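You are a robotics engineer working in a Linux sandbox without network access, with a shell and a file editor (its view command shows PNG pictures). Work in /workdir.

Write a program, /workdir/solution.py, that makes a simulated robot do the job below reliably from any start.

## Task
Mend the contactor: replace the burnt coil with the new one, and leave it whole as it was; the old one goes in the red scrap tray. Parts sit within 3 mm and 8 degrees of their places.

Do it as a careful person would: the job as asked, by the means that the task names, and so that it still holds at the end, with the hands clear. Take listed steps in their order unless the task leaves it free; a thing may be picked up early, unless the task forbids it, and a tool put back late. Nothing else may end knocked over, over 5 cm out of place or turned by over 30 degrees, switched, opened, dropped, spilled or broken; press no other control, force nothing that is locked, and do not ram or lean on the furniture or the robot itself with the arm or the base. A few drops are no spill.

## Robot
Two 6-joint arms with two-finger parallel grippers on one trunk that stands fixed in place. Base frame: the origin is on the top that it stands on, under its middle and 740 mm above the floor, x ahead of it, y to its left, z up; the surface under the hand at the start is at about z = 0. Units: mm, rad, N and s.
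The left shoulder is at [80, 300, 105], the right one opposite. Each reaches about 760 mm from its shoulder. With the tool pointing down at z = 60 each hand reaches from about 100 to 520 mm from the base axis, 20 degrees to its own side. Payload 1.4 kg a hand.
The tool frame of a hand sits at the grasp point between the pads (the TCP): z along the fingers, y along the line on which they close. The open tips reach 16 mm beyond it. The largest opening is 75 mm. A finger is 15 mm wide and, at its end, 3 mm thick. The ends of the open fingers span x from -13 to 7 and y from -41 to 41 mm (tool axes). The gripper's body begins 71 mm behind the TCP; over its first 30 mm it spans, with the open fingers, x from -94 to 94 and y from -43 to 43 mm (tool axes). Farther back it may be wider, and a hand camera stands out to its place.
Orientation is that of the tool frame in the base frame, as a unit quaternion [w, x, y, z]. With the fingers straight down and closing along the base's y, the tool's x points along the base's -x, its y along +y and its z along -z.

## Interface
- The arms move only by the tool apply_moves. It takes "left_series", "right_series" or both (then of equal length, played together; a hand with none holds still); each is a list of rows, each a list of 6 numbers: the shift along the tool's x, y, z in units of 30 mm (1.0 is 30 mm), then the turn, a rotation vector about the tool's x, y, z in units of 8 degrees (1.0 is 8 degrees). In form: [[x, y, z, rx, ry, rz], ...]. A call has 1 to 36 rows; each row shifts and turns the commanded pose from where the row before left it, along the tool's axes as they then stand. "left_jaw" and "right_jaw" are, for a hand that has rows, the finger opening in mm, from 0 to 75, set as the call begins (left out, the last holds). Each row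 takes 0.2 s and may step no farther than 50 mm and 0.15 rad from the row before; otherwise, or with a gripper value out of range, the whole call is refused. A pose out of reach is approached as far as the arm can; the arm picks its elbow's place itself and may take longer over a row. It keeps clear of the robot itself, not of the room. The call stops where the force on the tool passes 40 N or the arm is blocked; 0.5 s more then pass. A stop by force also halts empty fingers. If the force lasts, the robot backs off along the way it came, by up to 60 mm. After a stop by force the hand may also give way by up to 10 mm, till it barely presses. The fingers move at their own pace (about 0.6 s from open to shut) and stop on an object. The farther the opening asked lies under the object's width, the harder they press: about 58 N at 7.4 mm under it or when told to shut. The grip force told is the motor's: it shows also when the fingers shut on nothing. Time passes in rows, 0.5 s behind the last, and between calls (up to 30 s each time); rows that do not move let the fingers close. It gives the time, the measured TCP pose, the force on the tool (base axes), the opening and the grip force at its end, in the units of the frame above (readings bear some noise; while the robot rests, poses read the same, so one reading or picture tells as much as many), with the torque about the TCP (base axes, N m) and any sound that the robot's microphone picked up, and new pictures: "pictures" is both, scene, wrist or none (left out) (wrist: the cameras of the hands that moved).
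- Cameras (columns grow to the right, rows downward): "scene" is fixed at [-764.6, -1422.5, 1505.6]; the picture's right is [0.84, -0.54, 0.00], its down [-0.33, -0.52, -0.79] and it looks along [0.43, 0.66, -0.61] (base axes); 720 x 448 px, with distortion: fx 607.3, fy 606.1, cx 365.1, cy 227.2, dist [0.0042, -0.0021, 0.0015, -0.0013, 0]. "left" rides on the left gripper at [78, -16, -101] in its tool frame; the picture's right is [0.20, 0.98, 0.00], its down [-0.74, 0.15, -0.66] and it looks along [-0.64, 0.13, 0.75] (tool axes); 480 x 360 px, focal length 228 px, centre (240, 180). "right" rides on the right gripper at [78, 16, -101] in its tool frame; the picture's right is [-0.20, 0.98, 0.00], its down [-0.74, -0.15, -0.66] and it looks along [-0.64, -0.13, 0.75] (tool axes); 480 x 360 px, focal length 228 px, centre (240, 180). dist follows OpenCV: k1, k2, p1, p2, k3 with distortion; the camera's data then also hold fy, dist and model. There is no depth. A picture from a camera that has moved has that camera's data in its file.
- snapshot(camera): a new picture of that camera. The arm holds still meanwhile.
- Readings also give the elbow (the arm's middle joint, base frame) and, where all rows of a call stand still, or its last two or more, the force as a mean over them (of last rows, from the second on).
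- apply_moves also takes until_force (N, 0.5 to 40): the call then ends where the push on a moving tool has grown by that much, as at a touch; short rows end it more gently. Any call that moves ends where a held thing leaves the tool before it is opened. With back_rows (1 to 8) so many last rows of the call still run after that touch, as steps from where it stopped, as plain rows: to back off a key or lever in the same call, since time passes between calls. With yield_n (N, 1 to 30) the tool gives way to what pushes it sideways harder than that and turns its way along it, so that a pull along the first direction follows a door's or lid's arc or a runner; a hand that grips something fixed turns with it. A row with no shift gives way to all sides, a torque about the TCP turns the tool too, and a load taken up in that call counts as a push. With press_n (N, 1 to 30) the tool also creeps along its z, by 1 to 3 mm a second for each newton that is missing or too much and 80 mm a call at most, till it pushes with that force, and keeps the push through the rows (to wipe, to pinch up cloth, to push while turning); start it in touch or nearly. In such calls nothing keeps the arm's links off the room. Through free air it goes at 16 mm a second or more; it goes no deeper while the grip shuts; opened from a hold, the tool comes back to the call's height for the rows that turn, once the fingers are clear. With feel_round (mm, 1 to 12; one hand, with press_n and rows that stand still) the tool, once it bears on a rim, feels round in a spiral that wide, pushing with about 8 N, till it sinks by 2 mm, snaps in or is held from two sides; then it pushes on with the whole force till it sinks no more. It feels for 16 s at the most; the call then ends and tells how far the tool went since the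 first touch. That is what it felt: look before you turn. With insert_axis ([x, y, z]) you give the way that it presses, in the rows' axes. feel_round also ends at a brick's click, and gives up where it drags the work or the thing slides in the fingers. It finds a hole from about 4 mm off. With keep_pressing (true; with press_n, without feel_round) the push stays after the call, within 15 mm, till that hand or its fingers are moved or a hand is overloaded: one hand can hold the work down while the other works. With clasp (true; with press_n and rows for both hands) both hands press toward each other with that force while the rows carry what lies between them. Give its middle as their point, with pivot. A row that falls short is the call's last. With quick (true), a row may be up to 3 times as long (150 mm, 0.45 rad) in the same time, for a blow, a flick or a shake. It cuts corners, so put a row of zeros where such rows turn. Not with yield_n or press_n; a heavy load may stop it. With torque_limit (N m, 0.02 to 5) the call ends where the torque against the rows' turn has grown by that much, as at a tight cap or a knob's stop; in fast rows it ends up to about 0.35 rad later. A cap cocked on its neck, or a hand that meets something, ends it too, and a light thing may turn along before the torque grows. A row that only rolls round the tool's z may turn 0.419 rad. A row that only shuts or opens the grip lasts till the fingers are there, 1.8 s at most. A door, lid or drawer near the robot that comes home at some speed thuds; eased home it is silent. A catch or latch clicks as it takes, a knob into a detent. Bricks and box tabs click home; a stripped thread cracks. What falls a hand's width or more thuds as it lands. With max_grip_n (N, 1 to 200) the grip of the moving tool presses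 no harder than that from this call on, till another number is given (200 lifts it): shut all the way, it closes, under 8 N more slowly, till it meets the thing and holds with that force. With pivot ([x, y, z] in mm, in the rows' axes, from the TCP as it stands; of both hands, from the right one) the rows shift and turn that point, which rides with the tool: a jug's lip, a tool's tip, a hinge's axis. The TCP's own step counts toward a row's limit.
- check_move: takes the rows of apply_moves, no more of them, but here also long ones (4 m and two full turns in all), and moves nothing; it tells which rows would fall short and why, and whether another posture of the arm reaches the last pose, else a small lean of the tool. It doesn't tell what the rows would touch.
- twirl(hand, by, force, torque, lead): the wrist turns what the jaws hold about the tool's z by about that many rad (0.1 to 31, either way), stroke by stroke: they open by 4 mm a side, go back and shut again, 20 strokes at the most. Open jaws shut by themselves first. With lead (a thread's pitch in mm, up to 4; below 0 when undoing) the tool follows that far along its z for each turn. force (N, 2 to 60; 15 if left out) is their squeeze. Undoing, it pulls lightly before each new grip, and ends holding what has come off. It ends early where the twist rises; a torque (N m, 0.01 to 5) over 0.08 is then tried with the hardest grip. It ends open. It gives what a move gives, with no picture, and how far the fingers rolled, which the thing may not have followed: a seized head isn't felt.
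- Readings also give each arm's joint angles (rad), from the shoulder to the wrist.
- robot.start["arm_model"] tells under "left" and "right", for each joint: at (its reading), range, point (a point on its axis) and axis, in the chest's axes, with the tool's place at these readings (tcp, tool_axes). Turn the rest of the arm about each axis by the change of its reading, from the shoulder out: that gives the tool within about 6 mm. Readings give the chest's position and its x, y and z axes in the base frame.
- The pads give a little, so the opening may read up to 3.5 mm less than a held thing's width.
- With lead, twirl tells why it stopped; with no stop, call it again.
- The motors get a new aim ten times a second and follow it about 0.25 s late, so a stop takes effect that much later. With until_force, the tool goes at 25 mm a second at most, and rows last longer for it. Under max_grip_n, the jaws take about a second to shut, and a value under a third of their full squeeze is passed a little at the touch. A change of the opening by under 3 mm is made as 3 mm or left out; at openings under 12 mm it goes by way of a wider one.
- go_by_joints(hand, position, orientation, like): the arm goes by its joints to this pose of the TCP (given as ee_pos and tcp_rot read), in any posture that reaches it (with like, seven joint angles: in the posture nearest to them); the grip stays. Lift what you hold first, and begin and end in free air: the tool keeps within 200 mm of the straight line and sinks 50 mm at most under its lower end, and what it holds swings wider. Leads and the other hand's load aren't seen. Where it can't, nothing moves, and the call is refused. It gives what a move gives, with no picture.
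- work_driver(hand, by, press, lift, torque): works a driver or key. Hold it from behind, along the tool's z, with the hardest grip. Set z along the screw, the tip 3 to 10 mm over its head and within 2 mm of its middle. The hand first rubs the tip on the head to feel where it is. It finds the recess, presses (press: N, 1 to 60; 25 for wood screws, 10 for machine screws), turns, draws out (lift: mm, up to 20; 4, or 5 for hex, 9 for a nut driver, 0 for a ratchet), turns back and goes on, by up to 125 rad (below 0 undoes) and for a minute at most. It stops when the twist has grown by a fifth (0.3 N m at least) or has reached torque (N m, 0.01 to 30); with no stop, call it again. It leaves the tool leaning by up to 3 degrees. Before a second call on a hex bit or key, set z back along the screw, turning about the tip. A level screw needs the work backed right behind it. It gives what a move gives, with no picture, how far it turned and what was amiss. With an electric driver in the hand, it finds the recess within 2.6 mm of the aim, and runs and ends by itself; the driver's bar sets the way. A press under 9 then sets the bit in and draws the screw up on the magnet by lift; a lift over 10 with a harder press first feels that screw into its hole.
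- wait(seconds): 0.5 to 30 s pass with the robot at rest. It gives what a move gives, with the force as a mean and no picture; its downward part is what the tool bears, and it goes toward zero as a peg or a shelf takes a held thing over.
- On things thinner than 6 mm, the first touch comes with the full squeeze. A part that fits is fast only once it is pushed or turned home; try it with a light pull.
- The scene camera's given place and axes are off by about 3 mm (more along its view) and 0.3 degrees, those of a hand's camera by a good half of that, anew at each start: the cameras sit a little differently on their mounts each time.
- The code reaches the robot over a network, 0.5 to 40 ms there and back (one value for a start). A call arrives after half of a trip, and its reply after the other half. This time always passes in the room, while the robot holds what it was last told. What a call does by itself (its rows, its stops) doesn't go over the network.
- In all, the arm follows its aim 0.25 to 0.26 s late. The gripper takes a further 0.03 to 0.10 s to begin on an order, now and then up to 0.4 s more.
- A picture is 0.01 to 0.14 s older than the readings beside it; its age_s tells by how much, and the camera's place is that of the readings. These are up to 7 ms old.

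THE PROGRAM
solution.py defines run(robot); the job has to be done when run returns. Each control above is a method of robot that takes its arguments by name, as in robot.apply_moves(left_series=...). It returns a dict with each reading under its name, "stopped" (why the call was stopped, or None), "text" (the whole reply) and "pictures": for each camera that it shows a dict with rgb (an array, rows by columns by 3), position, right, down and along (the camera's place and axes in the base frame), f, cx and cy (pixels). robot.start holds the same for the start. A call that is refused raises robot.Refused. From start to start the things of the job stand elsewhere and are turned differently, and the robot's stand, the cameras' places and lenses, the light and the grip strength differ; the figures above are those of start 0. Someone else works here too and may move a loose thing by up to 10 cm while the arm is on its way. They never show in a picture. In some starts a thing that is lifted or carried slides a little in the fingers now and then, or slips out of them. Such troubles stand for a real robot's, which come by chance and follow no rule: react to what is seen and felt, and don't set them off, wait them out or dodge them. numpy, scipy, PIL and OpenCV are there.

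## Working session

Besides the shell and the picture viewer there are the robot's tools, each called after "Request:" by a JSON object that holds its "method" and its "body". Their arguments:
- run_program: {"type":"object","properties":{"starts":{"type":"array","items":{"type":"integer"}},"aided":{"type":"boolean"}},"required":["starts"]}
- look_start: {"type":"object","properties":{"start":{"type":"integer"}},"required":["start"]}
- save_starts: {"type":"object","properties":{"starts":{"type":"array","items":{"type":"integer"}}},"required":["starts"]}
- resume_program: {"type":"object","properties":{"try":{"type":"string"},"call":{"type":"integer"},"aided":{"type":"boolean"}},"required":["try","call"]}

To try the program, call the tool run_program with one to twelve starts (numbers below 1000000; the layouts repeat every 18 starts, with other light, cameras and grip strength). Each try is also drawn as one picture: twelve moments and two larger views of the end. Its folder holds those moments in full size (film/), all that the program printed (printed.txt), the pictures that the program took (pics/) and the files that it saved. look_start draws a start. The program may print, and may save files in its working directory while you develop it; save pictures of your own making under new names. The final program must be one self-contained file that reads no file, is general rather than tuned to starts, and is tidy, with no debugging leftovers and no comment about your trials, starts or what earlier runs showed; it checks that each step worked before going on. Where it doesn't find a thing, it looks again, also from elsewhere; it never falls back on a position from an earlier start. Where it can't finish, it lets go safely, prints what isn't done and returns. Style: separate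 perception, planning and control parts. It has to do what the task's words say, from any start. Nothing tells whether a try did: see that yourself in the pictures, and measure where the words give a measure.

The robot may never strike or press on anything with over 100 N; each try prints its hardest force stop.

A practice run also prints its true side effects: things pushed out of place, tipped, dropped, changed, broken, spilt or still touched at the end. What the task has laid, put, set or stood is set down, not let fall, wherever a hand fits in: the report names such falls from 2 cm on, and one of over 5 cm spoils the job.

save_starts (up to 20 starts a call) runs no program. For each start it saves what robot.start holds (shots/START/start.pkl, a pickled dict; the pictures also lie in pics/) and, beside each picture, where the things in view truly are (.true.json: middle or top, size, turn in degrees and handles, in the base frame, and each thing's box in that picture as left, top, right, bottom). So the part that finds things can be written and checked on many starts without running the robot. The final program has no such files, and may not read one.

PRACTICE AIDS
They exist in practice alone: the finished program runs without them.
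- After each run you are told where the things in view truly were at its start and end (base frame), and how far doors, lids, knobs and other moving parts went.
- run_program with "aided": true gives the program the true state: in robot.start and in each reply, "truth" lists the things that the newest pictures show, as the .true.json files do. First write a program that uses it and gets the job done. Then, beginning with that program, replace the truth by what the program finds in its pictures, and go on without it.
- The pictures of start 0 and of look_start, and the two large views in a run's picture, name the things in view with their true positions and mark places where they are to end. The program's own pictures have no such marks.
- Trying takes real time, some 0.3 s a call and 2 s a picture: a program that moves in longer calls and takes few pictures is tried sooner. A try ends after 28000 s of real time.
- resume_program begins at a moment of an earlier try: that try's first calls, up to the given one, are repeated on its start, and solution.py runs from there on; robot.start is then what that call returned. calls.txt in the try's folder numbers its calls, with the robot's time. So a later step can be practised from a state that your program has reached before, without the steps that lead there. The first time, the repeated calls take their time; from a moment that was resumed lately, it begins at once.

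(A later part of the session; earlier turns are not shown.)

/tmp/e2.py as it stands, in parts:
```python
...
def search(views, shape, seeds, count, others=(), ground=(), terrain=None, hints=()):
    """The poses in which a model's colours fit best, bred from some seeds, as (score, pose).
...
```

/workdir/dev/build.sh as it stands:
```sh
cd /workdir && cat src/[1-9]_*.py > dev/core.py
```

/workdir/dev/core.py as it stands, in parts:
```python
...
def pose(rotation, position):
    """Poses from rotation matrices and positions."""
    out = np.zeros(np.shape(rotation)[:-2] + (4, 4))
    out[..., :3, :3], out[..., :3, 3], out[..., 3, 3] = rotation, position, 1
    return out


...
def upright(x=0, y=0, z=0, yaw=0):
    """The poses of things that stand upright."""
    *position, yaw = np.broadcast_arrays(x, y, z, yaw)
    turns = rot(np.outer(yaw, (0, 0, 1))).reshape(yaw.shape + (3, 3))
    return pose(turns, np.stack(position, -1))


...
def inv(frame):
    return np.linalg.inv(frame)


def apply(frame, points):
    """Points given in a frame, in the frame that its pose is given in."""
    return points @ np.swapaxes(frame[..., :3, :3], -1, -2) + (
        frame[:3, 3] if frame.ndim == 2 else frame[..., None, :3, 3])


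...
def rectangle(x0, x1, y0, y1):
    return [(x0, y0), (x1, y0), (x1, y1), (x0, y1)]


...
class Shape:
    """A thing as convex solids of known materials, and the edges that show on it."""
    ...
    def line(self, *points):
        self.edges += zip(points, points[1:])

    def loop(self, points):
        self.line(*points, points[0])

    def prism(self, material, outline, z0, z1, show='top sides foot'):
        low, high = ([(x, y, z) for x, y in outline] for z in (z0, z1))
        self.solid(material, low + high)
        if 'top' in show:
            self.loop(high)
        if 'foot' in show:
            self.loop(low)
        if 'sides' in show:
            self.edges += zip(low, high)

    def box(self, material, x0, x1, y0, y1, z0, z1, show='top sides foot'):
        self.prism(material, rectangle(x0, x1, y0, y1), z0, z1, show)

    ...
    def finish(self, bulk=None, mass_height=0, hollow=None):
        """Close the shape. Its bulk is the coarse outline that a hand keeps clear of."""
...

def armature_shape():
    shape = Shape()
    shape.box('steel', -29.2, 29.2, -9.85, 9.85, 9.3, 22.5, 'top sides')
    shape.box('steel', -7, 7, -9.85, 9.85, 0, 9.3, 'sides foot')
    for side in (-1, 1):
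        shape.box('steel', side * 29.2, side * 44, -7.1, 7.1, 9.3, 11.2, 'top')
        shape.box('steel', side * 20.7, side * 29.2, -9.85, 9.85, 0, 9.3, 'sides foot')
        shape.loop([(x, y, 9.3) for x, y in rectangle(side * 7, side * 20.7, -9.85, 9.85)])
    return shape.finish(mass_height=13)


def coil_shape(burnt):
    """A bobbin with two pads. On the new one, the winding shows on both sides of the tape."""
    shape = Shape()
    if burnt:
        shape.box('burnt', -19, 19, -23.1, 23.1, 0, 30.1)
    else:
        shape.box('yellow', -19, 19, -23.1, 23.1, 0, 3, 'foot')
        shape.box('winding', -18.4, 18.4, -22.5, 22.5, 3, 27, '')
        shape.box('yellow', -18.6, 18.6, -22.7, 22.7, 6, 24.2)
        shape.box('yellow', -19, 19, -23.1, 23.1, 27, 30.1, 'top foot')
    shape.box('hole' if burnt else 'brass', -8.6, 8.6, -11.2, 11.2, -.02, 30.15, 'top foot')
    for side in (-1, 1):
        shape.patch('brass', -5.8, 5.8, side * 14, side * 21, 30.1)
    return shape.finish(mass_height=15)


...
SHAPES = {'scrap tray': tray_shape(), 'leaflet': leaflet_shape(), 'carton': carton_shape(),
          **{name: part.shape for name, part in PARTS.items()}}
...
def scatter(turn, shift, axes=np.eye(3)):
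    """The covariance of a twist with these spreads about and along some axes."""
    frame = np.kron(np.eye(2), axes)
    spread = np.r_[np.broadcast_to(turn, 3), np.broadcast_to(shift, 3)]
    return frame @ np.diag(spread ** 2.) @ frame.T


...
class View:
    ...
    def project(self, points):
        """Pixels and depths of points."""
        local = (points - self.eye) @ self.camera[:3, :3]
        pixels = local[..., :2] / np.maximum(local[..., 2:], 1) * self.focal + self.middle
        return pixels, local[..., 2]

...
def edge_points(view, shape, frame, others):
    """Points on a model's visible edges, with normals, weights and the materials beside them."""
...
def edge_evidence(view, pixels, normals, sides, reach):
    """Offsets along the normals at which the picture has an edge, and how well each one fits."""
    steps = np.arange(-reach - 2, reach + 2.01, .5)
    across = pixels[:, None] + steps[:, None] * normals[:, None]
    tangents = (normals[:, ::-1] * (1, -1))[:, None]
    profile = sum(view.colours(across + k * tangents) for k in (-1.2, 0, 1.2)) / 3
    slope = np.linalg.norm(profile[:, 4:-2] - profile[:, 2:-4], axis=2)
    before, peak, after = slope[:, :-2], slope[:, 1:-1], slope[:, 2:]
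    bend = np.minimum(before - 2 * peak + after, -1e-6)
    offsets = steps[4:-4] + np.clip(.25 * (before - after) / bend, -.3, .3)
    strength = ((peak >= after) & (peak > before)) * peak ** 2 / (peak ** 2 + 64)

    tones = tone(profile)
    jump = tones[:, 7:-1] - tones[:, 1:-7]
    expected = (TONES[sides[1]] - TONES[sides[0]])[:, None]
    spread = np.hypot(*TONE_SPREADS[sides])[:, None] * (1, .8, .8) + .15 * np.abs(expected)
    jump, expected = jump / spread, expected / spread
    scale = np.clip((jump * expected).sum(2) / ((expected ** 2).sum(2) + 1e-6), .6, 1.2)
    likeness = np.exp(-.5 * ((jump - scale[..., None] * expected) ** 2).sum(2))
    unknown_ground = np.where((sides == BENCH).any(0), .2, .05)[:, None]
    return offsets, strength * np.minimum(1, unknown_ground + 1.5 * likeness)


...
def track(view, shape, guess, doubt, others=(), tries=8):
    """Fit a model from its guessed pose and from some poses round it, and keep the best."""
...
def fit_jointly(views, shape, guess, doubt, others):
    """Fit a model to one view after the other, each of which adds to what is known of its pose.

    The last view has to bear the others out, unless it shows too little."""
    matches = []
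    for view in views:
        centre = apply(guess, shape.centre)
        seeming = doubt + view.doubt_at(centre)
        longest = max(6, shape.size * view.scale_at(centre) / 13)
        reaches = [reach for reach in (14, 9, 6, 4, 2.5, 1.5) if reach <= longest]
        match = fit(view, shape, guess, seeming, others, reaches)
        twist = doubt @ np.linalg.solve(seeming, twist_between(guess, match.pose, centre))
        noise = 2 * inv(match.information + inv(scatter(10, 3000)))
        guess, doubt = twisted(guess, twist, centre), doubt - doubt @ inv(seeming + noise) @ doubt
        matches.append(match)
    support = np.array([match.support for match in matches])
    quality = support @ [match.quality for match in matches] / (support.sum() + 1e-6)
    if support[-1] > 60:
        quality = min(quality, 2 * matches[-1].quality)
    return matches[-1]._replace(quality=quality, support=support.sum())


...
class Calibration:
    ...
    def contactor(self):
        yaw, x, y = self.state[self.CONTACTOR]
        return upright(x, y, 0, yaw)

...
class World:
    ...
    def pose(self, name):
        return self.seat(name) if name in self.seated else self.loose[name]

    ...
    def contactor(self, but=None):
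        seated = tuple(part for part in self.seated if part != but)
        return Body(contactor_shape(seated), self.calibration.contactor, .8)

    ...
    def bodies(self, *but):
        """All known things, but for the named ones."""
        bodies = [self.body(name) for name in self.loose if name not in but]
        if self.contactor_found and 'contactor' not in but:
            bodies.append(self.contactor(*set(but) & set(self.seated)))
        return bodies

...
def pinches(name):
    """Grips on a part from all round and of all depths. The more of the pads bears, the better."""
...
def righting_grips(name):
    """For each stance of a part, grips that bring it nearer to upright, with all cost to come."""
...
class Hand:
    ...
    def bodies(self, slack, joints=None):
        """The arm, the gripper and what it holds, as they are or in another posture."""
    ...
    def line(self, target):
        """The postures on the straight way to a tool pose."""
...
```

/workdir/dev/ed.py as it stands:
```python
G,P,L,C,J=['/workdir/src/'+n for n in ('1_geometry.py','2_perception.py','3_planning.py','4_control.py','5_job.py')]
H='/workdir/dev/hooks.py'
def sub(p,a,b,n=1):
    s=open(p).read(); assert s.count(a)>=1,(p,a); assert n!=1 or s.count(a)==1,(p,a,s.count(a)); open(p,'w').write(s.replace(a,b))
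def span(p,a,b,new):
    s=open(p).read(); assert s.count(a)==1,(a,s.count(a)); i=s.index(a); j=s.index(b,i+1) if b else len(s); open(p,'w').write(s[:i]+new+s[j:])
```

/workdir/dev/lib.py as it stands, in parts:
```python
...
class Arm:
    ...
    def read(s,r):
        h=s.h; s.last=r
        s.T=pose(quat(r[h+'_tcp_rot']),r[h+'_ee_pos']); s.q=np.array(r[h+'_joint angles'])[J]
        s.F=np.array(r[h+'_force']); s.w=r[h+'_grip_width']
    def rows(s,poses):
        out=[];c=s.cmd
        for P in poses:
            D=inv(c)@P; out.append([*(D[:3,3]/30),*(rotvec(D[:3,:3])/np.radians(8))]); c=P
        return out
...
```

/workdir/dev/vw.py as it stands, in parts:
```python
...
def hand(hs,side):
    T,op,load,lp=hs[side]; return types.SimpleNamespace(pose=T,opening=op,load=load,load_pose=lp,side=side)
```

```bash
cd /workdir/dev; export OMP_NUM_THREADS=1 OPENBLAS_NUM_THREADS=1; cat > armset.py <<'E'
"""views of the armature in the fingers over the contactor, with its true pose"""
import re,glob,pickle,numpy as np, vw
from core import *
def files():
    out=[]
    for d in sorted(glob.glob('/workdir/runs/02[3-9]*')+glob.glob('/workdir/runs/03*')):
        try: L=open(d+'/log.txt').read().split('\n')
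        except: continue
        k=0; ref=None
        for l in L:
            m=re.match(r'\[ *(\d+) .*refine armature',l)
            if m: ref=int(m[1])
            if '> fit_in' in l: k=2
            if '> bring' in l: k=0
            m=re.match(r'\[ *(\d+) .*held armature True .*ERR',l)
            if m and k:
                k-=1; f=glob.glob(f'{d}/vw/{int(m[1]):03d}_*.pkl')
                if f: out.append((f[0],ref))
    return out
def load(f):
    v,w,hs,truth=vw.load(f); C=pickle.load(open(f,'rb'))['C']; t=truth['steel armature']; h=vw.hand(hs,v.side)
    est=h.pose@h.load_pose
    mid=apply(w.calibration.contactor@inv(C),np.array(t['centre']))
    true=upright(*(mid-apply(est,np.array([0,0,11.5]))))@est
    v.blockers=[b for b in v.blockers if b.shape is not SHAPES['armature']]
    if apply(inv(true),v.eye)[0]>0: true=true@upright(yaw=np.pi); est=est@upright(yaw=np.pi)
    return v,true,est,w.bodies('armature'),t
E
cat > t.py <<'E'
import armset,cv2,pickle
from core import *
np.set_printoptions(precision=2,suppress=True,linewidth=220)
sh=SHAPES['armature']; F=armset.files(); print(len(F))
acc={}; tops=[]
for f,_ in F:
    v,true,est,others,t=armset.load(f)
    if t['tilt']>4 or not v.anchored: continue
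    sight=apply(true,sh.centre)-v.eye; sight/=np.linalg.norm(sight)
    m=track(v,sh,true,scatter(.012,(.8,.8,.05),np.linalg.svd(sight[None])[2][::-1].T),others,4)
    P,nor,w,sides=edge_points(v,sh,m.pose,others); u=v.project(P)[0]
    off,ev=edge_evidence(v,u,nor,sides,5); Q=apply(inv(m.pose),P)
    a,b=sh.edges[:,0],sh.edges[:,1]; dist=np.linalg.norm(Q[:,None]-a,axis=2)+np.linalg.norm(Q[:,None]-b,axis=2)-np.linalg.norm(a-b,axis=1); e=dist.argmin(1)
    sgn=np.sign(((u-v.project(apply(m.pose,sh.centre))[0])*nor).sum(1))
    for k in np.unique(e):
        h=np.histogram((off*sgn[:,None])[e==k],np.arange(-5.25,5.3,.5),weights=ev[e==k])[0]
        A=acc.setdefault(k,[0,0,0]); A[0]+=h; A[1]+=(e==k).sum(); A[2]+=w[e==k].sum()
print(' '*62,np.arange(-5,5.1,.5))
for k,(h,n,w) in sorted(acc.items()):
    if n>100: print(f'{str(sh.edges[k].ravel().round(1)):44s} n{n:5d} w{w/n:.1f}',' '.join(f'{x:3.0f}' for x in 100*h/n))
E
time python t.py
```

```text
166
                                                               [-5.  -4.5 -4.  -3.5 -3.  -2.5 -2.  -1.5 -1.  -0.5  0.   0.5  1.   1.5  2.   2.5  3.   3.5  4.   4.5  5. ]
[-29.2  -9.8  22.5  29.2  -9.8  22.5]        n 1519 w0.9  17  15  20  22  15  14   8  13  11  10  23  15   4   5   6   7   5   4   4   3   3
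[29.2 -9.8 22.5 29.2  9.8 22.5]              n 1255 w1.0   6   6   7   5   5   9   9   3   3  20  52   9   3   5  10   9   4   6   8   5   6
[ 29.2   9.8  22.5 -29.2   9.8  22.5]        n 1572 w0.9  12  15  17  19  14  14  16  14  13  11  19  10   4   4   7   5   5   7   4   4   4
[-29.2   9.8  22.5 -29.2  -9.8  22.5]        n 2472 w1.0   4   4   2   1   9  47   5   0   0   6  66  14   0   0   4  18   7   1   1   2   2
[-29.2  -9.8   9.3 -29.2  -9.8  22.5]        n 1033 w0.7   2   2   2   3   2   2   3   3   4  19  22   8   2   6   7   3   4   2   3   3   3
[-29.2   9.8   9.3 -29.2   9.8  22.5]        n 1032 w0.6   2   2   2   1   1   2   5   2   2  22  25   6   2  12   7   3   2   4   4   4   3
[-7.  -9.8  0.   7.  -9.8  0. ]              n  214 w0.2  14  14  10  13  22  19  12   7  11  30  26   7   5   5   5   8   7   6   7   4   5
[ 7.   9.8  0.  -7.   9.8  0. ]              n  219 w0.2  12  11  11  14   7   9   8   4  13  42  13   2   3   7  10   7   5   6   6   3   4
[-7.  -9.8  0.  -7.  -9.8  9.3]              n  271 w0.2   7  11  11  14  11  17  19  12   7  11  24  24   9   4   5   6   6   5   6   7   5
[-7.   9.8  0.  -7.   9.8  9.3]              n  300 w0.2   7  12  15  11  11   8  10   7   6  17  32  18   3   4   8   8   6   4   6   4   3
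[-29.2  -7.1  11.2 -44.   -7.1  11.2]        n 1609 w0.9   4   2   1   1   3   8  16   5   8  24  37   6   2   4   5   4   2   2   2   2   2
[-44.   -7.1  11.2 -44.    7.1  11.2]        n 1861 w1.0   4   4   3   2   5  14  15   3   2  13  32   5   1   3  14  13   4   2   5   5   6
[-44.    7.1  11.2 -29.2   7.1  11.2]        n 1610 w0.9   4   4   1   1   2   8  23   8   5  19  43   6   2   2   6   6   2   2   2   2   2
[-29.2   7.1  11.2 -29.2  -7.1  11.2]        n 1662 w1.0   3   3   2   3   5   5   3   4   7  22  21   5   6  11   2   2   5  13  16  10  11
[-20.7  -9.8   0.  -29.2  -9.8   0. ]        n  338 w0.3   2   1   1   1   2   2   3   9  19  28  12   8   7   8   7   5   8   7   5   4   4
[-29.2  -9.8   0.  -29.2   9.8   0. ]        n  445 w1.0   2   2   2   1   2   8  18  11   5  16  10  10   6   5   6   7   6   5   6  10   6
[-29.2   9.8   0.  -20.7   9.8   0. ]        n  411 w0.3   4   3   1   1   4   1   1  11  20  29  15   9   4   7  12  14   5   5   7   5   2
[-20.7  -9.8   0.  -20.7  -9.8   9.3]        n  276 w0.3   1   1   2   6  10   4  10  39  27   8  16  27  10  12   4   6   7   8   6   5   4
[-29.2  -9.8   0.  -29.2  -9.8   9.3]        n  613 w0.4   3   2   5   4   4   9  11  10   6   8  25  26   5   4   4   5   4   3   4   3   3
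[-29.2   9.8   0.  -29.2   9.8   9.3]        n  612 w0.4   2   3   3   5   3   7   6   9   6  10  29  23   8   4   6   6   6   5   3   4   3
[-20.7   9.8   0.  -20.7   9.8   9.3]        n  331 w0.3   1   0   4  13  11   2  14  43  20   2  23  36  10   7   7  10   8   5   5   6   5
[ -7.   -9.8   9.3 -20.7  -9.8   9.3]        n  469 w0.2   6   6   9  22  10   8  20  23  11   6  13  30  19   6   8   5   6   5   6   7   5
[-20.7   9.8   9.3  -7.    9.8   9.3]        n  586 w0.3   4   3  11  21  15   8   9  14   9   5  22  37   9   5   4   9   9   7   4   7   6
real	0m11.888s
user	0m11.570s
sys	0m0.186s
```

```bash
cd /workdir/dev; export OMP_NUM_THREADS=1 OPENBLAS_NUM_THREADS=1; cat > armscan.py <<'E'
import armset,cv2,pickle,sys,inspect,core as c
from core import *
np.set_printoptions(precision=2,suppress=True,linewidth=220)
def variant(kind):
    shape = Shape()
    shape.box('steel', -29.2, 29.2, -9.85, 9.85, 9.3, 22.5, 'top sides')
    shape.box('steel', -7, 7, -9.85, 9.85, 0, 9.3, 'sides foot')
    for side in (-1, 1):
        shape.box('steel', side * 29.2, side * 44, -7.1, 7.1, 9.3, 11.2, 'top')
        shape.box('steel', side * 20.7, side * 29.2, -9.85, 9.85, 0, 9.3, 'sides foot')
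        shape.loop([(x, y, 9.3) for x, y in rectangle(side * 7, side * 20.7, -9.85, 9.85)])
        if 'b' in kind: shape.line((side*28.05,-9.85,22.5),(side*28.05,9.85,22.5))
        if 't' in kind: shape.line((side*44,-7.1,9.1),(side*44,7.1,9.1))
    return shape.finish(mass_height=13)
src=inspect.getsource(c.edge_evidence)
def evid(k):
    exec(src.replace("(peak ** 2 + 64)",f"(peak ** 2 + 64 + ({k} * slope.max(1, keepdims=True)) ** 2)"),vars(c))
D=[armset.load(f) for f,_ in armset.files()]; D=[d for d in D if d[4]['tilt']<5 and d[0].anchored]
for arg in sys.argv[1:]:
    kind,k=arg.split(','); sh=variant(kind); evid(float(k)); E=[];E2=[];E0=[];Qs=[]
    for v,true,est,others,t in D:
        ctr=apply(true,sh.centre); sight=ctr-v.eye; sight/=np.linalg.norm(sight); e0=(est-true)[:3,3]@sight
        doubt=scatter(.012,(1,1,1.),np.linalg.svd(sight[None])[2][::-1].T)
        ms=[track(v,sh,upright(*s*sight)@est,doubt,others,2) for s in np.arange(-7.5,8,1.5)]
        q=np.array([m.quality for m in ms]); e=np.array([(apply(m.pose,sh.centre)-ctr)@sight for m in ms])
        E.append(e[q.argmax()]); E2.append(e[(q-.001*(e-e0)**2).argmax()]); E0.append(e0); Qs.append(q.max())
    f=lambda E:f'{np.mean(E):5.2f} sd {np.std(E):.2f} >3.5: {(np.abs(E)>3.5).sum():2d} >5: {(np.abs(E)>5).sum()}'
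    print(arg,len(D),'before',f(E0),'| argmax',f(E),'| prior',f(E2),'q',np.mean(Qs).round(2),flush=True)
E
(timeout 550 python armscan.py -,0 b,0 bt,0 > /tmp/d1.txt 2>&1 &  timeout 550 python armscan.py -,.5 -,1 b,.5 > /tmp/d2.txt 2>&1; wait); cat /tmp/d1.txt /tmp/d2.txt
```

```text
-,0 152 before  1.89 sd 1.76 >3.5: 28 >5: 11 | argmax  1.94 sd 2.26 >3.5: 42 >5: 20 | prior  1.81 sd 1.95 >3.5: 37 >5: 11 q 0.62
b,0 152 before  1.89 sd 1.76 >3.5: 28 >5: 11 | argmax  2.15 sd 2.42 >3.5: 43 >5: 22 | prior  1.99 sd 2.15 >3.5: 39 >5: 15 q 0.58
bt,0 152 before  1.89 sd 1.76 >3.5: 28 >5: 11 | argmax  1.58 sd 2.52 >3.5: 32 >5: 22 | prior  1.31 sd 2.06 >3.5: 25 >5: 12 q 0.57
-,.5 152 before  1.89 sd 1.76 >3.5: 28 >5: 11 | argmax  1.44 sd 1.58 >3.5: 16 >5: 6 | prior  1.49 sd 1.57 >3.5: 17 >5: 5 q 0.48
-,1 152 before  1.89 sd 1.76 >3.5: 28 >5: 11 | argmax  1.37 sd 1.74 >3.5: 14 >5: 6 | prior  1.36 sd 1.50 >3.5: 11 >5: 4 q 0.3
b,.5 152 before  1.89 sd 1.76 >3.5: 28 >5: 11 | argmax  1.34 sd 1.95 >3.5: 22 >5: 9 | prior  1.37 sd 1.72 >3.5: 21 >5: 6 q 0.44
```

```bash
cd /workdir/dev; export OMP_NUM_THREADS=1 OPENBLAS_NUM_THREADS=1; python - <<'E'
from ed import *
sub('armscan.py',"    return shape.finish(mass_height=13)","""    shape.finish(mass_height=13); e=shape.edges; keep=np.ones(len(e),bool); d=np.abs(e[:,0]-e[:,1])
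    if 'L' in kind: keep&=d[:,0]<50
    if 'U' in kind: keep&=~((e[:,:,2].max(1)<9.4)&(np.abs(e[:,:,0]).min(1)<29))
    if 'T' in kind: keep&=~((d[:,0]>14)&(e[:,0,2]==11.2))
    if 'R' in kind: keep&=~((d[:,1]>14)&(e[:,0,2]==11.2)&(np.abs(e[:,0,0])<30))
    if 'E' in kind: keep&=~((d[:,1]>14)&(e[:,0,2]==11.2)&(np.abs(e[:,0,0])>40))
    if 'F' in kind: keep&=~((d[:,1]>14)&(e[:,0,2]==0))
    shape.edges=e[keep]
    return shape""")
E
(timeout 550 python armscan.py L,0 LU,0 LUT,0 LUTb,0 LUTRF,0 > /tmp/d1.txt 2>&1 &  timeout 550 python armscan.py U,0 LUbt,0 LUTRFbt,0 LUTREFb,0 LU,.5 > /tmp/d2.txt 2>&1; wait); cat /tmp/d1.txt /tmp/d2.txt
```

```text
L,0 152 before  1.89 sd 1.76 >3.5: 28 >5: 11 | argmax  1.55 sd 1.97 >3.5: 31 >5: 11 | prior  1.55 sd 1.89 >3.5: 32 >5: 7 q 0.64
LU,0 152 before  1.89 sd 1.76 >3.5: 28 >5: 11 | argmax  1.36 sd 1.84 >3.5: 25 >5: 8 | prior  1.35 sd 1.64 >3.5: 24 >5: 5 q 0.63
LUT,0 152 before  1.89 sd 1.76 >3.5: 28 >5: 11 | argmax  1.16 sd 2.85 >3.5: 44 >5: 22 | prior  1.42 sd 2.19 >3.5: 34 >5: 14 q 0.63
LUTb,0 152 before  1.89 sd 1.76 >3.5: 28 >5: 11 | argmax  1.44 sd 3.08 >3.5: 48 >5: 27 | prior  1.18 sd 2.42 >3.5: 36 >5: 10 q 0.56
LUTRF,0 152 before  1.89 sd 1.76 >3.5: 28 >5: 11 | argmax  0.43 sd 2.75 >3.5: 42 >5: 11 | prior  0.93 sd 2.55 >3.5: 35 >5: 11 q 0.68
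U,0 152 before  1.89 sd 1.76 >3.5: 28 >5: 11 | argmax  1.73 sd 2.16 >3.5: 34 >5: 13 | prior  1.68 sd 1.82 >3.5: 32 >5: 8 q 0.6
LUbt,0 152 before  1.89 sd 1.76 >3.5: 28 >5: 11 | argmax  1.23 sd 2.33 >3.5: 23 >5: 11 | prior  0.89 sd 1.55 >3.5: 11 >5: 2 q 0.58
LUTRFbt,0 152 before  1.89 sd 1.76 >3.5: 28 >5: 11 | argmax  0.35 sd 2.29 >3.5: 26 >5: 8 | prior  0.62 sd 2.14 >3.5: 22 >5: 7 q 0.58
LUTREFb,0 152 before  1.89 sd 1.76 >3.5: 28 >5: 11 | argmax -1.22 sd 2.53 >3.5: 37 >5: 17 | prior -0.74 sd 2.19 >3.5: 23 >5: 4 q 0.61
LU,.5 152 before  1.89 sd 1.76 >3.5: 28 >5: 11 | argmax  1.19 sd 1.47 >3.5: 10 >5: 4 | prior  1.14 sd 1.28 >3.5:  6 >5: 1 q 0.49
```

```bash
cd /workdir/dev; export OMP_NUM_THREADS=1 OPENBLAS_NUM_THREADS=1; cat > t.py <<'E'
import re,glob,sys,numpy as np
np.set_printoptions(precision=1,suppress=True,linewidth=200)
name=sys.argv[1]; seat=float(sys.argv[2]); rows=[]
num=lambda s:np.array(s.split(),float)
for d in sorted(glob.glob('/workdir/runs/02[3-9]*')+glob.glob('/workdir/runs/03*')):
    try: L=open(d+'/log.txt').read().split('\n')
    except: continue
    last=None; sunk=False
    for l in L:
        if '> sink 0 ' in l: sunk=True
        if '> bring' in l or 'TROUBLE' in l: sunk=False; last=None
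        m=re.search(rf'held {name} True(SLID)? .*rel \[([^\]]*)\] \[([^\]]*)\] ERR \[([^\]]*)\]',l)
        if m:
            rel,e=num(m[2]),num(m[4])
            if sunk and last is not None: rows.append((*(last[0]-last[1])[:2],*(rel-e)[:2],rel[2]-e[2]-seat,rel[2]-seat,e[0]))
            sunk=False; last=(rel,e)
R=np.array(rows); ok=R[:,4]<3
print(len(R),ok.sum()); print('true x before, seated:',np.sort(R[ok,0]))
print('hung: true xy before, after, true z, read z, errx'); print(R[~ok])
print('read z seated',np.sort(R[ok,5]))
E
python t.py armature 55.5
```

```text
163 65
true x before, seated: [-4.2 -4.  -3.  -3.  -2.9 -2.1 -2.  -2.  -2.  -2.  -2.  -1.9 -1.5 -1.4 -1.3 -1.2 -1.1 -1.1 -1.1 -1.1 -1.  -1.  -1.  -1.  -1.  -1.  -1.  -1.  -1.  -0.9 -0.9 -0.9 -0.9 -0.9 -0.8 -0.8 -0.8 -0.7 -0.7
 -0.2 -0.1 -0.1 -0.1 -0.1 -0.  -0.  -0.   0.   0.   0.   0.   0.   0.   0.   0.   0.1  0.1  0.1  0.1  0.1  0.1  0.1  0.9  1.1  1.4]
hung: true xy before, after, true z, read z, errx
[[-3.   0.1 -4.  -0.1  6.   4.6  2.4]
 [-4.3  1.  -2.6  2.9  6.   3.8  2. ]
 [-1.1 -0.9 -3.6  2.   6.   3.4  3.5]
 [-1.  -0.  -1.  -1.   3.2  2.7  0.8]
 [-2.9  2.1 -3.9  1.   6.2  3.4  3.8]
 [-3.   0.  -3.  -1.2  6.2  5.   1.7]
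 [-3.9 -1.  -3.  -1.   5.3  0.1  4. ]
 [-4.1  0.9 -2.9  2.2  6.3  4.8  3.2]
 [-3.1 -0.  -2.9  1.1  6.3  4.7  3.2]
 [-4.   1.  -4.   1.1  6.2  4.1  3.7]
 [-3.1  1.  -1.8  0.1  6.2  4.7  3.1]
 [-5.   2.  -4.8  1.1  9.2  7.2  4.2]
 [-5.   1.  -3.7  1.1  7.3  4.6  4.3]
 [-7.   2.  -6.9  2.1  7.2  8.1  4.2]
 [-6.   1.1 -4.9  2.1  7.2  6.9  4. ]
 [-4.   2.  -3.8  2.2  7.2  8.   3.9]
 [-5.   1.1 -4.8  1.1  7.3  7.9  4.2]
 [-2.1  0.9 -1.6  1.1  7.2  8.6  3.9]
 [-4.   0.  -4.7  0.1  7.2  7.7  4.5]
 [-6.  -0.  -6.   0.1  7.2  7.6  4.1]
 [-1.1  2.1 -0.6  2.1  7.3  8.2  3.9]
 [-4.1  0.1 -3.7  0.2  6.3  4.5  4.4]
 [-4.   1.  -4.6  1.1  7.2  4.7  5.1]
 [-7.   1.1 -6.1  1.1  8.2  5.8  5.2]
 [-5.   2.2 -5.2  0.1  8.2  5.5  6. ]
 [-7.   1.  -8.2  0.   8.2  5.3  7.5]
 [-8.   2.1 -5.8  6.3  7.4  2.5  4.1]
 [-2.  -1.  -1.7 -1.1  6.3  4.4  0.9]
 [-1.  -0.1 -0.2 -0.1  6.3  6.4  0.6]
 [-0.1  1.1  0.1 -0.2  7.3  7.2  0.1]
 [-1.   0.9 -1.   0.9  6.3  7.   0.4]
 [ 1.1 -0.   2.1 -1.1  6.3  7.1  0.3]
 [ 1.  -0.   0.9 -0.1  6.3  6.4  0.9]
 [-2.1 -0.1 -0.9 -1.1  6.3  6.8  0.4]
 [-2.1  0.1 -0.9 -1.1  6.3  7.   0.1]
 [-1.9 -0.1 -1.5 -1.1  6.2  5.6  0.6]
 [ 1.1  1.1  1.2 -1.1  6.3  5.   0.2]
 [-0.2  0.9  0.  -0.2  6.3  6.8  1. ]
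 [-3.   1.1 -3.  -0.1  6.2  4.9  0.6]
 [ 0.1 -0.   0.8 -0.1  6.3  6.4  1.1]
 [-0.9 -0.1  0.2 -0.2  6.2  4.9  0.6]
 [-1.1  0.1 -1.  -1.1  6.2  6.3  0.3]
 [-0.9 -0.  -0.9 -0.1  6.3  6.2  1. ]
 [ 0.1 -0.   0.1 -0.   7.2  6.1  0.3]
 [ 0.1 -0.   0.  -0.1  6.3  6.1  0.8]
 [-2.1  1.  -0.9 -0.1  7.3  6.4  0.3]
 [ 1.1  1.1  2.1 -0.1  7.3  6.7  0.5]
 [-1.  -0.   0.1 -1.1  7.3  6.2  0.6]
 [-2.   0.9 -1.9  0.9  6.2  6.   0.7]
 [ 0.   1.1  1.1 -0.1  7.2  6.6  0.8]
 [ 0.   0.9  0.1  0.9  7.2  6.1  0.9]
 [-4.   0.  -3.  -1.   6.3  5.8  0.7]
 [-1.9  1.  -1.2  0.9  6.2  5.1  1.3]
 [-4.1 -0.  -0.8 -0.1  7.2  6.   1. ]
 [-4.1  1.1 -2.8 -0.1  6.2  5.6  1. ]
 [-2.   0.1 -0.9 -0.1  6.2  5.4  1.2]
 [-2.  -0.1 -0.9 -0.1  6.2  5.6  0.9]
 [-3.2  0.1 -0.5 -1.2  6.3  4.7  0.8]
 [-2.9 -0.1 -2.6  1.   6.2  4.1  0.8]
 [-2.9  0.1 -2.2  1.   6.2  4.4  2.6]
 [-4.2 -2.  -3.6  0.9  6.3  4.3  1.6]
 [ 1.8 -1.   3.1 -0.1  7.3  7.2 -0.1]
 [ 1.   1.   2.1 -1.1  6.3  6.9  0.4]
 [-1.  -1.   0.1 -2.1  7.2  7.1 -0. ]
 [-2.  -0.  -1.9 -0.1  6.3  6.9  0.3]
 [ 1.2 -0.1  1.   0.9  6.3  6.9  0.2]
 [ 0.1 -0.1  1.2  0.9  6.3  4.9  0.5]
 [-2.1  0.   0.1 -0.1  6.3  4.8  1. ]
 [-1.1 -0.  -0.9  1.   6.3  4.7  0.8]
 [-5.1 -1.1 -4.3 -1.1  8.2  5.2  6.2]
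 [-6.1 -1.  -4.7 -2.1  8.3  6.4  3.8]
 [-5.1 -1.  -0.8 -1.1  6.2  3.7  4.3]
 [-2.   0.1 -2.  -1.   4.2  4.1  1.2]
 [-0.9  1.1 -1.9 -0.9  4.3  4.4  1.1]
 [-0.9  1.  -1.9  0.1  4.2  4.2  1.8]
 [-2.   0.9 -1.9  1.2  4.2  4.4  1.9]
 [ 1.1  1.1  0.1  0.1  4.3  4.4  1.7]
 [-1.9  1.  -2.8  0.1  4.2  4.2  2. ]
 [-0.9 -1.1 -0.9 -1.9  4.3  4.3  1.1]
 [ 0.1  0.  -0.9  0.1  4.3  4.4  1.4]
 [-4.   1.1 -1.9  2.2  4.3  4.2  1. ]
 [-2.9  0.1 -1.9  2.2  4.2  4.   1.2]
 [-3.9  0.  -2.9  1.1  4.3  4.2  1.9]
 [-4.   1.1 -2.8  2.1  4.3  3.8  2.6]
 [ 1.9  1.   2.1  1.9  7.3  4.6 -2.3]
 [ 2.1  0.9  1.   2.   7.3  4.4 -1.6]
 [ 3.1  1.   2.   0.9  7.2  4.5 -2.3]
 [ 3.1 -0.1  2.   1.   7.3  4.6 -1.5]
 [ 3.1  0.9  1.9  0.9  7.2  4.4 -1.7]
 [ 4.   1.   3.1  1.9  7.2  4.5 -2.1]
 [ 0.1  1.  -0.2 -0.1  7.2  4.2 -2.3]
 [-0.2 -0.   0.2 -0.2  7.2  3.2 -1.7]
 [-3.6  0.7 -3.5  0.7  6.3  1.3  3.6]
 [-1.1  0.  -0.9  0.1  3.3  3.2  1. ]
 [-1.1  1.  -0.9  1.   4.2  2.6  1.5]
 [-3.1 -1.  -3.9 -1.   6.2  1.   4.1]
 [-5.  -1.  -5.  -0.   7.3  2.9  4.9]
 [-5.   0.9 -5.1  2.1  7.3  4.   4.6]]
read z seated [-3.  -2.  -1.9 -1.8 -1.7 -1.7 -1.6 -1.6 -1.5 -1.5 -1.5 -1.4 -1.3 -1.  -1.  -1.  -1.  -1.  -0.9 -0.9 -0.9 -0.9 -0.9 -0.9 -0.8 -0.7 -0.7 -0.7 -0.6 -0.6 -0.5 -0.5 -0.5 -0.5 -0.4 -0.4 -0.4 -0.3 -0.3
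 -0.2 -0.1 -0.1  0.   0.   0.1  0.1  0.2  0.4  0.4  0.4  0.4  0.5  0.5  0.6  0.7  0.8  0.8  1.   1.2  1.3  1.4  1.4  1.5  1.5  2.9]
```

```bash
cd /workdir/dev; export OMP_NUM_THREADS=1 OPENBLAS_NUM_THREADS=1; cat > armscan2.py <<'E'
import armset,cv2,pickle,sys,inspect,core as c
from core import *
np.set_printoptions(precision=2,suppress=True,linewidth=220)
sh=SHAPES['armature']; out=[]
src=inspect.getsource(c.edge_evidence); EV={}
for k in (0,.5,1):
    g=dict(vars(c)); exec(src.replace("(peak ** 2 + 64)",f"(peak ** 2 + 64 + ({k} * slope.max(1, keepdims=True)) ** 2)"),g); EV[k]=g['edge_evidence']
for f,_ in armset.files():
    v,true,est,others,t=armset.load(f)
    if t['tilt']>4 or not v.anchored: continue
    ctr=apply(true,sh.centre); sight=ctr-v.eye; sight/=np.linalg.norm(sight); e0=(est-true)[:3,3]@sight
    doubt=scatter(.012,(1,1,.3),np.linalg.svd(sight[None])[2][::-1].T); rec=[]
    for s in np.arange(-8,8.1,1.):
        m=track(v,sh,upright(*s*sight)@est,doubt,others,2)
        P,nor,w,sides=edge_points(v,sh,m.pose,others); u=v.project(P)[0]; Q=apply(inv(m.pose),P)
        a,b=sh.edges[:,0],sh.edges[:,1]; e=(np.linalg.norm(Q[:,None]-a,axis=2)+np.linalg.norm(Q[:,None]-b,axis=2)-np.linalg.norm(a-b,axis=1)).argmin(1)
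        F={}
        for k,reach in product(EV,(1.5,4)):
            off,ev=EV[k](v,u,nor,sides,reach)
            for sg in (.35,.7): F[k,reach,sg]=(ev*np.exp(-.5*(off/sg)**2)).max(1).astype('f2')
        rec.append(((apply(m.pose,sh.centre)-ctr)@sight,e,w,F))
    out.append((f,e0,rec))
pickle.dump(out,open('/tmp/arm.pkl','wb'))
E
time python armscan2.py; cat > t.py <<'E'
import pickle,numpy as np
D=pickle.load(open('/tmp/arm.pkl','rb'))
f=lambda E:f'{np.mean(E):5.2f} sd {np.std(E):.2f} p2/98 {np.percentile(E,[2,98]).round(1)} |dev|>3: {(np.abs(E-np.mean(E))>3).sum():2d}'
print('before',f(np.array([d[1] for d in D])))
for key in D[0][2][0][3]:
    s=''
    for lam,T in ((0,1e-4),(.001,1e-4),(.001,.02),(.002,.03)):
        E=[]
        for _,e0,rec in D:
            e=np.array([r[0] for r in rec]); q=np.array([r[2]@r[3][key].astype(float)/r[2].sum() for r in rec]); q=q/q.max()*.6-lam*(e-e0)**2
            p=np.exp((q-q.max())/T); E.append(p@e/p.sum())
        s+=' | '+f(np.array(E))
    print(key,s)
E
python t.py
```

```text
before  1.89 sd 1.76 p2/98 [-0.9  6.3] |dev|>3: 12
(0, 1.5, 0.35)  |  1.75 sd 2.38 p2/98 [-2.  7.] |dev|>3: 32 |  1.67 sd 2.18 p2/98 [-1.6  6.6] |dev|>3: 31 |  1.67 sd 1.83 p2/98 [-1.2  5.8] |dev|>3: 18 |  1.63 sd 1.69 p2/98 [-0.7  5.8] |dev|>3: 13
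(0, 1.5, 0.7)  |  2.32 sd 2.28 p2/98 [-1.2  7.2] |dev|>3: 28 |  1.94 sd 1.99 p2/98 [-1.1  5.9] |dev|>3: 20 |  1.88 sd 1.64 p2/98 [-0.6  5.5] |dev|>3: 10 |  1.83 sd 1.60 p2/98 [-0.6  5.8] |dev|>3:  9
(0, 4, 0.35)  |  1.75 sd 2.38 p2/98 [-2.  7.] |dev|>3: 32 |  1.67 sd 2.18 p2/98 [-1.6  6.6] |dev|>3: 31 |  1.67 sd 1.83 p2/98 [-1.2  5.8] |dev|>3: 18 |  1.63 sd 1.69 p2/98 [-0.7  5.8] |dev|>3: 13
(0, 4, 0.7)  |  2.30 sd 2.27 p2/98 [-1.2  7.2] |dev|>3: 27 |  1.94 sd 2.00 p2/98 [-1.2  5.9] |dev|>3: 19 |  1.88 sd 1.64 p2/98 [-0.6  5.5] |dev|>3: 10 |  1.83 sd 1.60 p2/98 [-0.6  5.8] |dev|>3:  9
(0.5, 1.5, 0.35)  |  1.37 sd 2.03 p2/98 [-1.4  7.6] |dev|>3: 19 |  1.26 sd 1.73 p2/98 [-1.2  6. ] |dev|>3: 14 |  1.34 sd 1.56 p2/98 [-1.2  5.5] |dev|>3: 11 |  1.39 sd 1.50 p2/98 [-0.8  5.5] |dev|>3: 11
(0.5, 1.5, 0.7)  |  1.54 sd 1.88 p2/98 [-1.4  6.1] |dev|>3: 14 |  1.56 sd 1.62 p2/98 [-1.1  5.6] |dev|>3: 10 |  1.52 sd 1.40 p2/98 [-0.8  4.8] |dev|>3:  6 |  1.56 sd 1.42 p2/98 [-0.8  5.7] |dev|>3:  7
(0.5, 4, 0.35)  |  1.31 sd 2.08 p2/98 [-1.5  7.8] |dev|>3: 15 |  1.20 sd 1.80 p2/98 [-1.4  5.9] |dev|>3: 13 |  1.36 sd 1.61 p2/98 [-1.2  5.9] |dev|>3: 12 |  1.41 sd 1.52 p2/98 [-0.8  5.3] |dev|>3:  9
(0.5, 4, 0.7)  |  1.63 sd 1.93 p2/98 [-1.4  6.6] |dev|>3: 19 |  1.36 sd 1.64 p2/98 [-1.4  5.6] |dev|>3: 10 |  1.52 sd 1.44 p2/98 [-0.9  5.3] |dev|>3:  6 |  1.55 sd 1.39 p2/98 [-0.9  4.8] |dev|>3:  4
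(1, 1.5, 0.35)  |  1.27 sd 2.01 p2/98 [-1.4  7.6] |dev|>3: 16 |  1.14 sd 1.72 p2/98 [-1.4  5.8] |dev|>3: 13 |  1.29 sd 1.58 p2/98 [-1.1  5.4] |dev|>3: 12 |  1.35 sd 1.50 p2/98 [-0.8  5.4] |dev|>3: 11
(1, 1.5, 0.7)  |  1.47 sd 1.86 p2/98 [-1.4  6.6] |dev|>3: 13 |  1.44 sd 1.61 p2/98 [-1.1  5.6] |dev|>3: 11 |  1.49 sd 1.39 p2/98 [-1.   5.3] |dev|>3:  6 |  1.53 sd 1.40 p2/98 [-0.9  5.5] |dev|>3:  6
(1, 4, 0.35)  |  1.26 sd 2.27 p2/98 [-3.8  7.8] |dev|>3: 19 |  1.09 sd 1.84 p2/98 [-2.   6.1] |dev|>3: 13 |  1.34 sd 1.64 p2/98 [-1.3  5.7] |dev|>3: 11 |  1.40 sd 1.54 p2/98 [-0.9  5.4] |dev|>3: 11
(1, 4, 0.7)  |  1.45 sd 1.75 p2/98 [-1.4  5.7] |dev|>3: 13 |  1.49 sd 1.67 p2/98 [-1.4  5.7] |dev|>3: 12 |  1.52 sd 1.48 p2/98 [-1.   5.1] |dev|>3:  9 |  1.54 sd 1.38 p2/98 [-1.  5.] |dev|>3:  4
real	2m11.362s
user	2m10.802s
sys	0m0.212s
```

```bash
cd /workdir/dev; export OMP_NUM_THREADS=1 OPENBLAS_NUM_THREADS=1; python - <<'E'
import core as c
print(len(c.pinches('armature')),[len(g) for g in c.righting_grips('armature')],[round(g[0].cost,1) for g in c.righting_grips('armature') if g],len(c.SHAPES['armature'].stances))
E
python - <<'E'
from ed import *
span(G,"def armature_shape():","def coil_shape",'''def armature_shape():
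    """A fortieth under its true size, as its bevels and laminations make it look smaller."""
    shape = Shape()
    shape.box('steel', -28.5, 28.5, -9.6, 9.6, 9.35, 22.2, 'top sides')
    shape.box('steel', -6.8, 6.8, -9.6, 9.6, 0, 9.35, 'sides foot')
    for side in (-1, 1):
        shape.box('steel', side * 28.5, side * 43, -6.95, 6.95, 9.35, 11.2, 'top')
        shape.box('steel', side * 20.2, side * 28.5, -9.6, 9.6, 0, 9.35, 'sides foot')
        shape.loop([(x, y, 9.35) for x, y in rectangle(side * 6.8, side * 20.2, -9.6, 9.6)])
    return shape.finish(mass_height=13)


''')
sub(P,"for reach in (14, 9, 6, 4, 2.5, 1.5)","for reach in (20, 14, 9, 6, 4, 2.5, 1.5)")
E
sh build.sh; python - <<'E'
import core as c
print(len(c.pinches('armature')),[len(g) for g in c.righting_grips('armature')],[round(g[0].cost,1) for g in c.righting_grips('armature') if g],len(c.SHAPES['armature'].stances))
E
sed -n 395,405p ../src/1_geometry.py; sh lg 032_start97 300 345 200
```

```text
2720 [302, 175, 175, 218] [np.float64(13.4), np.float64(22.1), np.float64(22.1), np.float64(46.9)] 4
2702 [298, 164, 164, 218] [np.float64(13.5), np.float64(22.1), np.float64(22.1), np.float64(47.1)] 4
}
SHAPES = {'scrap tray': tray_shape(), 'leaflet': leaflet_shape(), 'carton': carton_shape(),
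          **{name: part.shape for name, part in PARTS.items()}}
# Two parts look much the same upside down, but for dark streaks across one face: whether that is
# the top face, at which x they may run, and their least mean contrast.
STREAKS = {'new coil': (True, (-13.7, 13.7), .04), 'armature': (False, range(-22, 23, 2), .028)}
SCENERY = {'leaflet': 3.5, 'carton': 18}   # things that are not handled, and their slack
TRAY_FLOOR = 3
MENDED = ('new coil', 'armature', 'contact carrier', 'cover')


[300] move right 6r d=[ 4.53 -3.26 12. ] -> [195.7 -50.6 112.5] F[-0.4 -0.3 -0.1] w35.2 g52.7 
[301] move right 5r d=[-2.11 -1.1 8.14] -> [198.9 -50.2 107.6] F[ 0. -0.2 0.8] w35.2 g53.1 
[301] > line_up 12 0.9 right
[302] view right a=True q=0.82 n=358 innov [-0.06 -0.09 -0.19] [ 1.14 -1.07 -0.17] True mah 5/182 q0=0.82
[302] held contact carrier True q 0.60 n 275 change [-0.08 0.02 -0.01] [ 0.1 -0.01 -0.04] rel [ 0.5 0.16 86.16] [ 0.59 0.03 -0.12] ERR [ 0.5 -0. -1.6] yaw -0.1
[302] > sink 0 right
[302] > set_down
[302] > feel_down
[303] move right 7r d=[ 5.2 1.76 10.41] -> [197.3 -49.8 95.6] F[0.3 0.5 1.1] w35.2 g52.7 
[304] move right 4r d=[ 0.99 -0.01 3.88] -> [197.6 -49.7 92.2] F[-0.2 -0.6 2. ] w35.2 g52.4 
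[305] move right 4r d=[ 0.99 -0.01 3.88] -> [197.5 -49.5 92. ] F[ 0.7 -0.5 3.4] w35.2 g53.5 
[306] move right 4r d=[ 0.99 -0.01 3.88] -> [197.5 -49.6 91.8] F[-0.7 0.1 7.4] w35.2 g52.6 
[307] view right a=True q=0.82 n=406 innov [ 0.03 -0.11 0.23] [-1.08 0.56 -0.47] True mah 3/185 q0=0.82
[307] held contact carrier True q 0.62 n 278 change [-0. -0.04 -0.02] [-0.07 0.01 0.02] rel [ 0.34 0.03 70.82] [ 0.58 -0.4 -0.03] ERR [ 0.2 -0.2 -0.9] yaw -0.0
[307] > release
[308] move right 6r d=[ -2.97 0.81 -14.38] -> [197.4 -49.5 92.3] F[-0.4 0.4 0.2] w35.2 g53.0 
[309] move right 4r d=[0. 0. 0.] {'right_jaw': 54.0} -> [197.4 -49.5 92.3] F[ 1.2 1.2 -1.1] w54.1 g0.1 
[309] > rise 60.46390026324494
[310] move right 8r d=[-15.13 -0.55 -57.54] -> [196.9 -51.7 154. ] F[-0.8 -1.8 -1. ] w54.1 g0.0 
[311] view right a=True q=0.82 n=273 innov [-0.02 0.25 -0.22] [ 0.95 -0.17 1.33] True mah 3/188 q0=0.83
[311] sits contact carrier True q 0.78 n 312 rel [ 0.69 0.12 -0.96] [ 0.05 -0.12 -0.1 ] ERR [ 0.7 0.1 -1.7] yaw -0.1
[311] > bring cover contactor
[311] > take cover contactor
[311] > approach cover contactor
[311] > choose cover contactor
[311] transfers ['cover', 'contactor'] 3 plans 0.1s
[311] plan cost 6.7 left w58 grip-tilt 30 contactor target [199.38 -51.11 26. ] yaw 0.4 tilt 0.0
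[311] plan cost 7.4 left w58 grip-tilt 35 contactor target [199.38 -51.11 26. ] yaw 0.4 tilt 0.0
[311] > feasible left
[312] move right 17r d=[ -15.14 -348.83 -55.34] -> [ 215.6 -405.3 189.3] F[0.8 0. 1. ] w54.1 g0.1 
[314] move left 4r d=[ 0. 0. -0.] {'left_jaw': 75.0} -> [209.8 408.4 190.9] F[1.3 0.2 1. ] w74.6 g0.0 
[315] move left 15r d=[-128.81 -259.41 104.87] -> [231.9 130.7 138.1] F[ 1.3 -0.3 1.8] w74.6 g0.0 
[316] view left a=True q=0.61 n=331 innov [0.45 0.58 0.27] [-1.43 -1.35 -5.86] True mah 6/98 q0=0.65
[316] locate cover standing r25 merit 6.2 score 1.46 q 0.87 n 261 [228.73 129.76 0.05] yaw -59.7 tilt 0.1 up [ 0. -0. 1.] ERR [0.4 1.2 0.1] yaw -0.1 1.1s
[316] locate cover standing r159 merit 6.2 score 1.46 q 0.87 n 261 [228.74 129.76 0.05] yaw -59.7 tilt 0.1 up [ 0. -0. 1.] ERR [0.4 1.2 0.1] yaw -0.1 1.0s
[316] > feasible left
[318] move left 4r d=[ 1.3 -3.66 4.17] -> [230.4 128.1 133.8] F[ 0.4 0.1 -0.6] w74.6 g0.0 
[318] > feel_down
[319] move left 7r d=[ 8.42 0.58 12.43] -> [230.3 128.2 117.1] F[ 1.9 -0.4 0.9] w74.6 g0.2 
[320] move left 7r d=[ 9.31 -0.2 15.66] -> [229.9 127.2 102.1] F[-0.4 0.8 -0.2] w74.6 g0.1 
[321] move left 7r d=[ 8.44 0.5 14.28] -> [229.6 127.7 85.6] F[-0.5 0.6 1.8] w74.6 g0.1 
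[322] move left 7r d=[ 8.16 0.22 13.41] -> [230.1 127.3 70.9] F[-0.3 -0.1 0.7] w74.6 g0.1 
[323] move left 6r d=[ 6.4 -0.47 11.59] -> [229.9 128.3 55.9] F[ 0.1 -2.2 0.6] w74.6 g0.1 
[324] view left a=True q=0.70 n=228 innov [-0.1 0.14 0.27] [ 0.52 -0.89 0.13] True mah 1/118 q0=0.71
[324] refine cover q 0.63 n 562 rel [-0.42 -0.09 -0.31] [-0.15 -0.28 0.19] ERR [ 0.1 1.7 -0.2] yaw 0.1
[324] > grasp cover
[325] move left 4r d=[ 0. -0. 0.] {'left_jaw': 48.0} -> [230.1 128.3 55.9] F[-0.3 -0.3 0.1] w57.6 g59.0 
[325] > rise 30 200
[326] move left 6r d=[-21.1 -0.37 -31.23] -> [228.3 128.7 85.9] F[-0.4 0.2 0.2] w57.6 g58.4 
[327] view left a=True q=0.66 n=255 innov [-0.23 0.04 0.15] [ 0.97 -1.92 -0.03] True mah 1/106 q0=0.68
[327] held cover TrueSLID q 0.26 n 541 change [ 0.01 -0.35 0.36] [ -1.94 1.12 -28.35] rel [ 25.36 183.07 0.88] [ -0.51 0.01 -59.66] ERR [-0.4 2.4 -0.1] yaw 0.3
[327] > rise 29.531965432101018
[328] move left 6r d=[-13.96 0.29 -25.47] -> [225.5 132. 110.7] F[-0.2 -0.6 -3.2] w57.6 g58.7 
[329] move left 4r d=[-4.37 0.42 -0.64] -> [225.8 130.5 112.8] F[ 0.4 -0.4 -1.6] w57.6 g58.9 
[329] > fit_in left
[329] > peek 101 left
[329] > feasible left
[330] > carry left
[331] move left 16r d=[ -61.96 -105.9 -73.42] -> [200.9 23. 211. ] F[ 0.4 2.6 -3.6] w57.6 g58.3 
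[332] view left a=False q=0.27 n=17 innov [0. 0. 0.] [0. 0. 0.] None
[332] held cover True q 0.70 n 439 change [-0.02 -0.01 0.03] [-0.02 0. 0.02] rel [ -2.56 78.07 124.13] [-0.19 0.52 -0.34] ERR [0.8 0.2 2.2] yaw -0.3
[332] > carry left
[332] TROUBLE Trouble('the left arm does not reach there')
[332] > recover
[332] > back_off left
[333] move left 4r d=[2.23 0.65 1.08] -> [200.5 22.7 211.1] F[ 0.1 -0.3 -3.3] w57.6 g58.8 
[333] > rise 1.0144461267667566 25
[333] > back_off right
[334] move right 4r d=[-4.28 -3.22 0.39] -> [ 215.6 -405.4 189.1] F[-0.9 -0.1 0.4] w54.1 g0.0 
[334] > rise -26.640812757651616
[334] > unload left
[335] view left a=False q=0.33 n=16 innov [0. 0. 0.] [0. 0. 0.] None
[335] held cover True q 0.70 n 439 change [-0. 0.01 -0. ] [-0.01 -0.01 -0. ] rel [ -2.82 77.97 124.09] [-0.21 0.59 -0.35] ERR [1.6 0.1 2.1] yaw -0.4
[335] unloadings [] 2 plans 5.2s
[335] plan cost 3.2 left w58 grip-tilt 29 bench target [229.64 128.45 0.02] yaw -30.0 tilt 0.0
[335] plan cost 4.3 left w58 grip-tilt 29 bench target [319.64 248.45 0.02] yaw 0.0 tilt 0.0
[335] > feasible left
[336] > put_down bench left
[336] > carry left
[337] move left 14r d=[ 36.24 109.21 85.41] -> [232.1 127.5 114.5] F[ 0. -0.8 -1.2] w57.6 g58.3 
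[338] view left a=True q=0.67 n=366 innov [-0.46 0.07 -0.12] [ 1.74 -1.61 -2.13] True mah 3/114 q0=0.68
[338] held cover True q 0.62 n 438 change [ 0.06 -0.02 0.02] [ 0.05 0.07 -0.03] rel [ 26.49 184.49 29.74] [ 0.63 0.84 -30.38] ERR [-1. 2.9 1.8] yaw -0.4
[338] > check_spot cover
[338] bare True 0/18 of 5040
[339] move left 4r d=[-0.16 -0.71 5.17] -> [234.6 125. 113.2] F[ 0. 0.4 -0.4] w57.6 g58.9 
[339] > set_down
[339] > feel_down
[340] move left 6r d=[5.71 0.26 9.18] -> [235. 125.4 101. ] F[-0.2 -0.3 -1.3] w57.6 g58.0 
[341] move left 7r d=[ 7.68 -1.31 13.13] -> [234.8 124.9 87.1] F[-0.1 -0.4 -0.7] w57.6 g58.3 
[342] move left 4r d=[2.15 0.03 3.37] -> [235.7 123.5 86.3] F[-0.5 0.3 1.3] w57.6 g58.1 
[343] move left 4r d=[2.15 0.03 3.37] -> [235.4 123.2 86.2] F[-1.1 0.4 6.5] w57.6 g58.5 
[343] > release
[344] move left 5r d=[-7.57 -0.27 -8.37] -> [236.1 123.9 86.5] F[-0.2 -0.4 -1.2] w57.6 g58.5 
[345] move left 4r d=[-0. 0. -0.] {'left_jaw': 75.0} -> [236.1 123.8 86.5] F[-1.5 -0.3 -1.1] w74.9 g0.1 
[345] > rise 46.25254763983392
```

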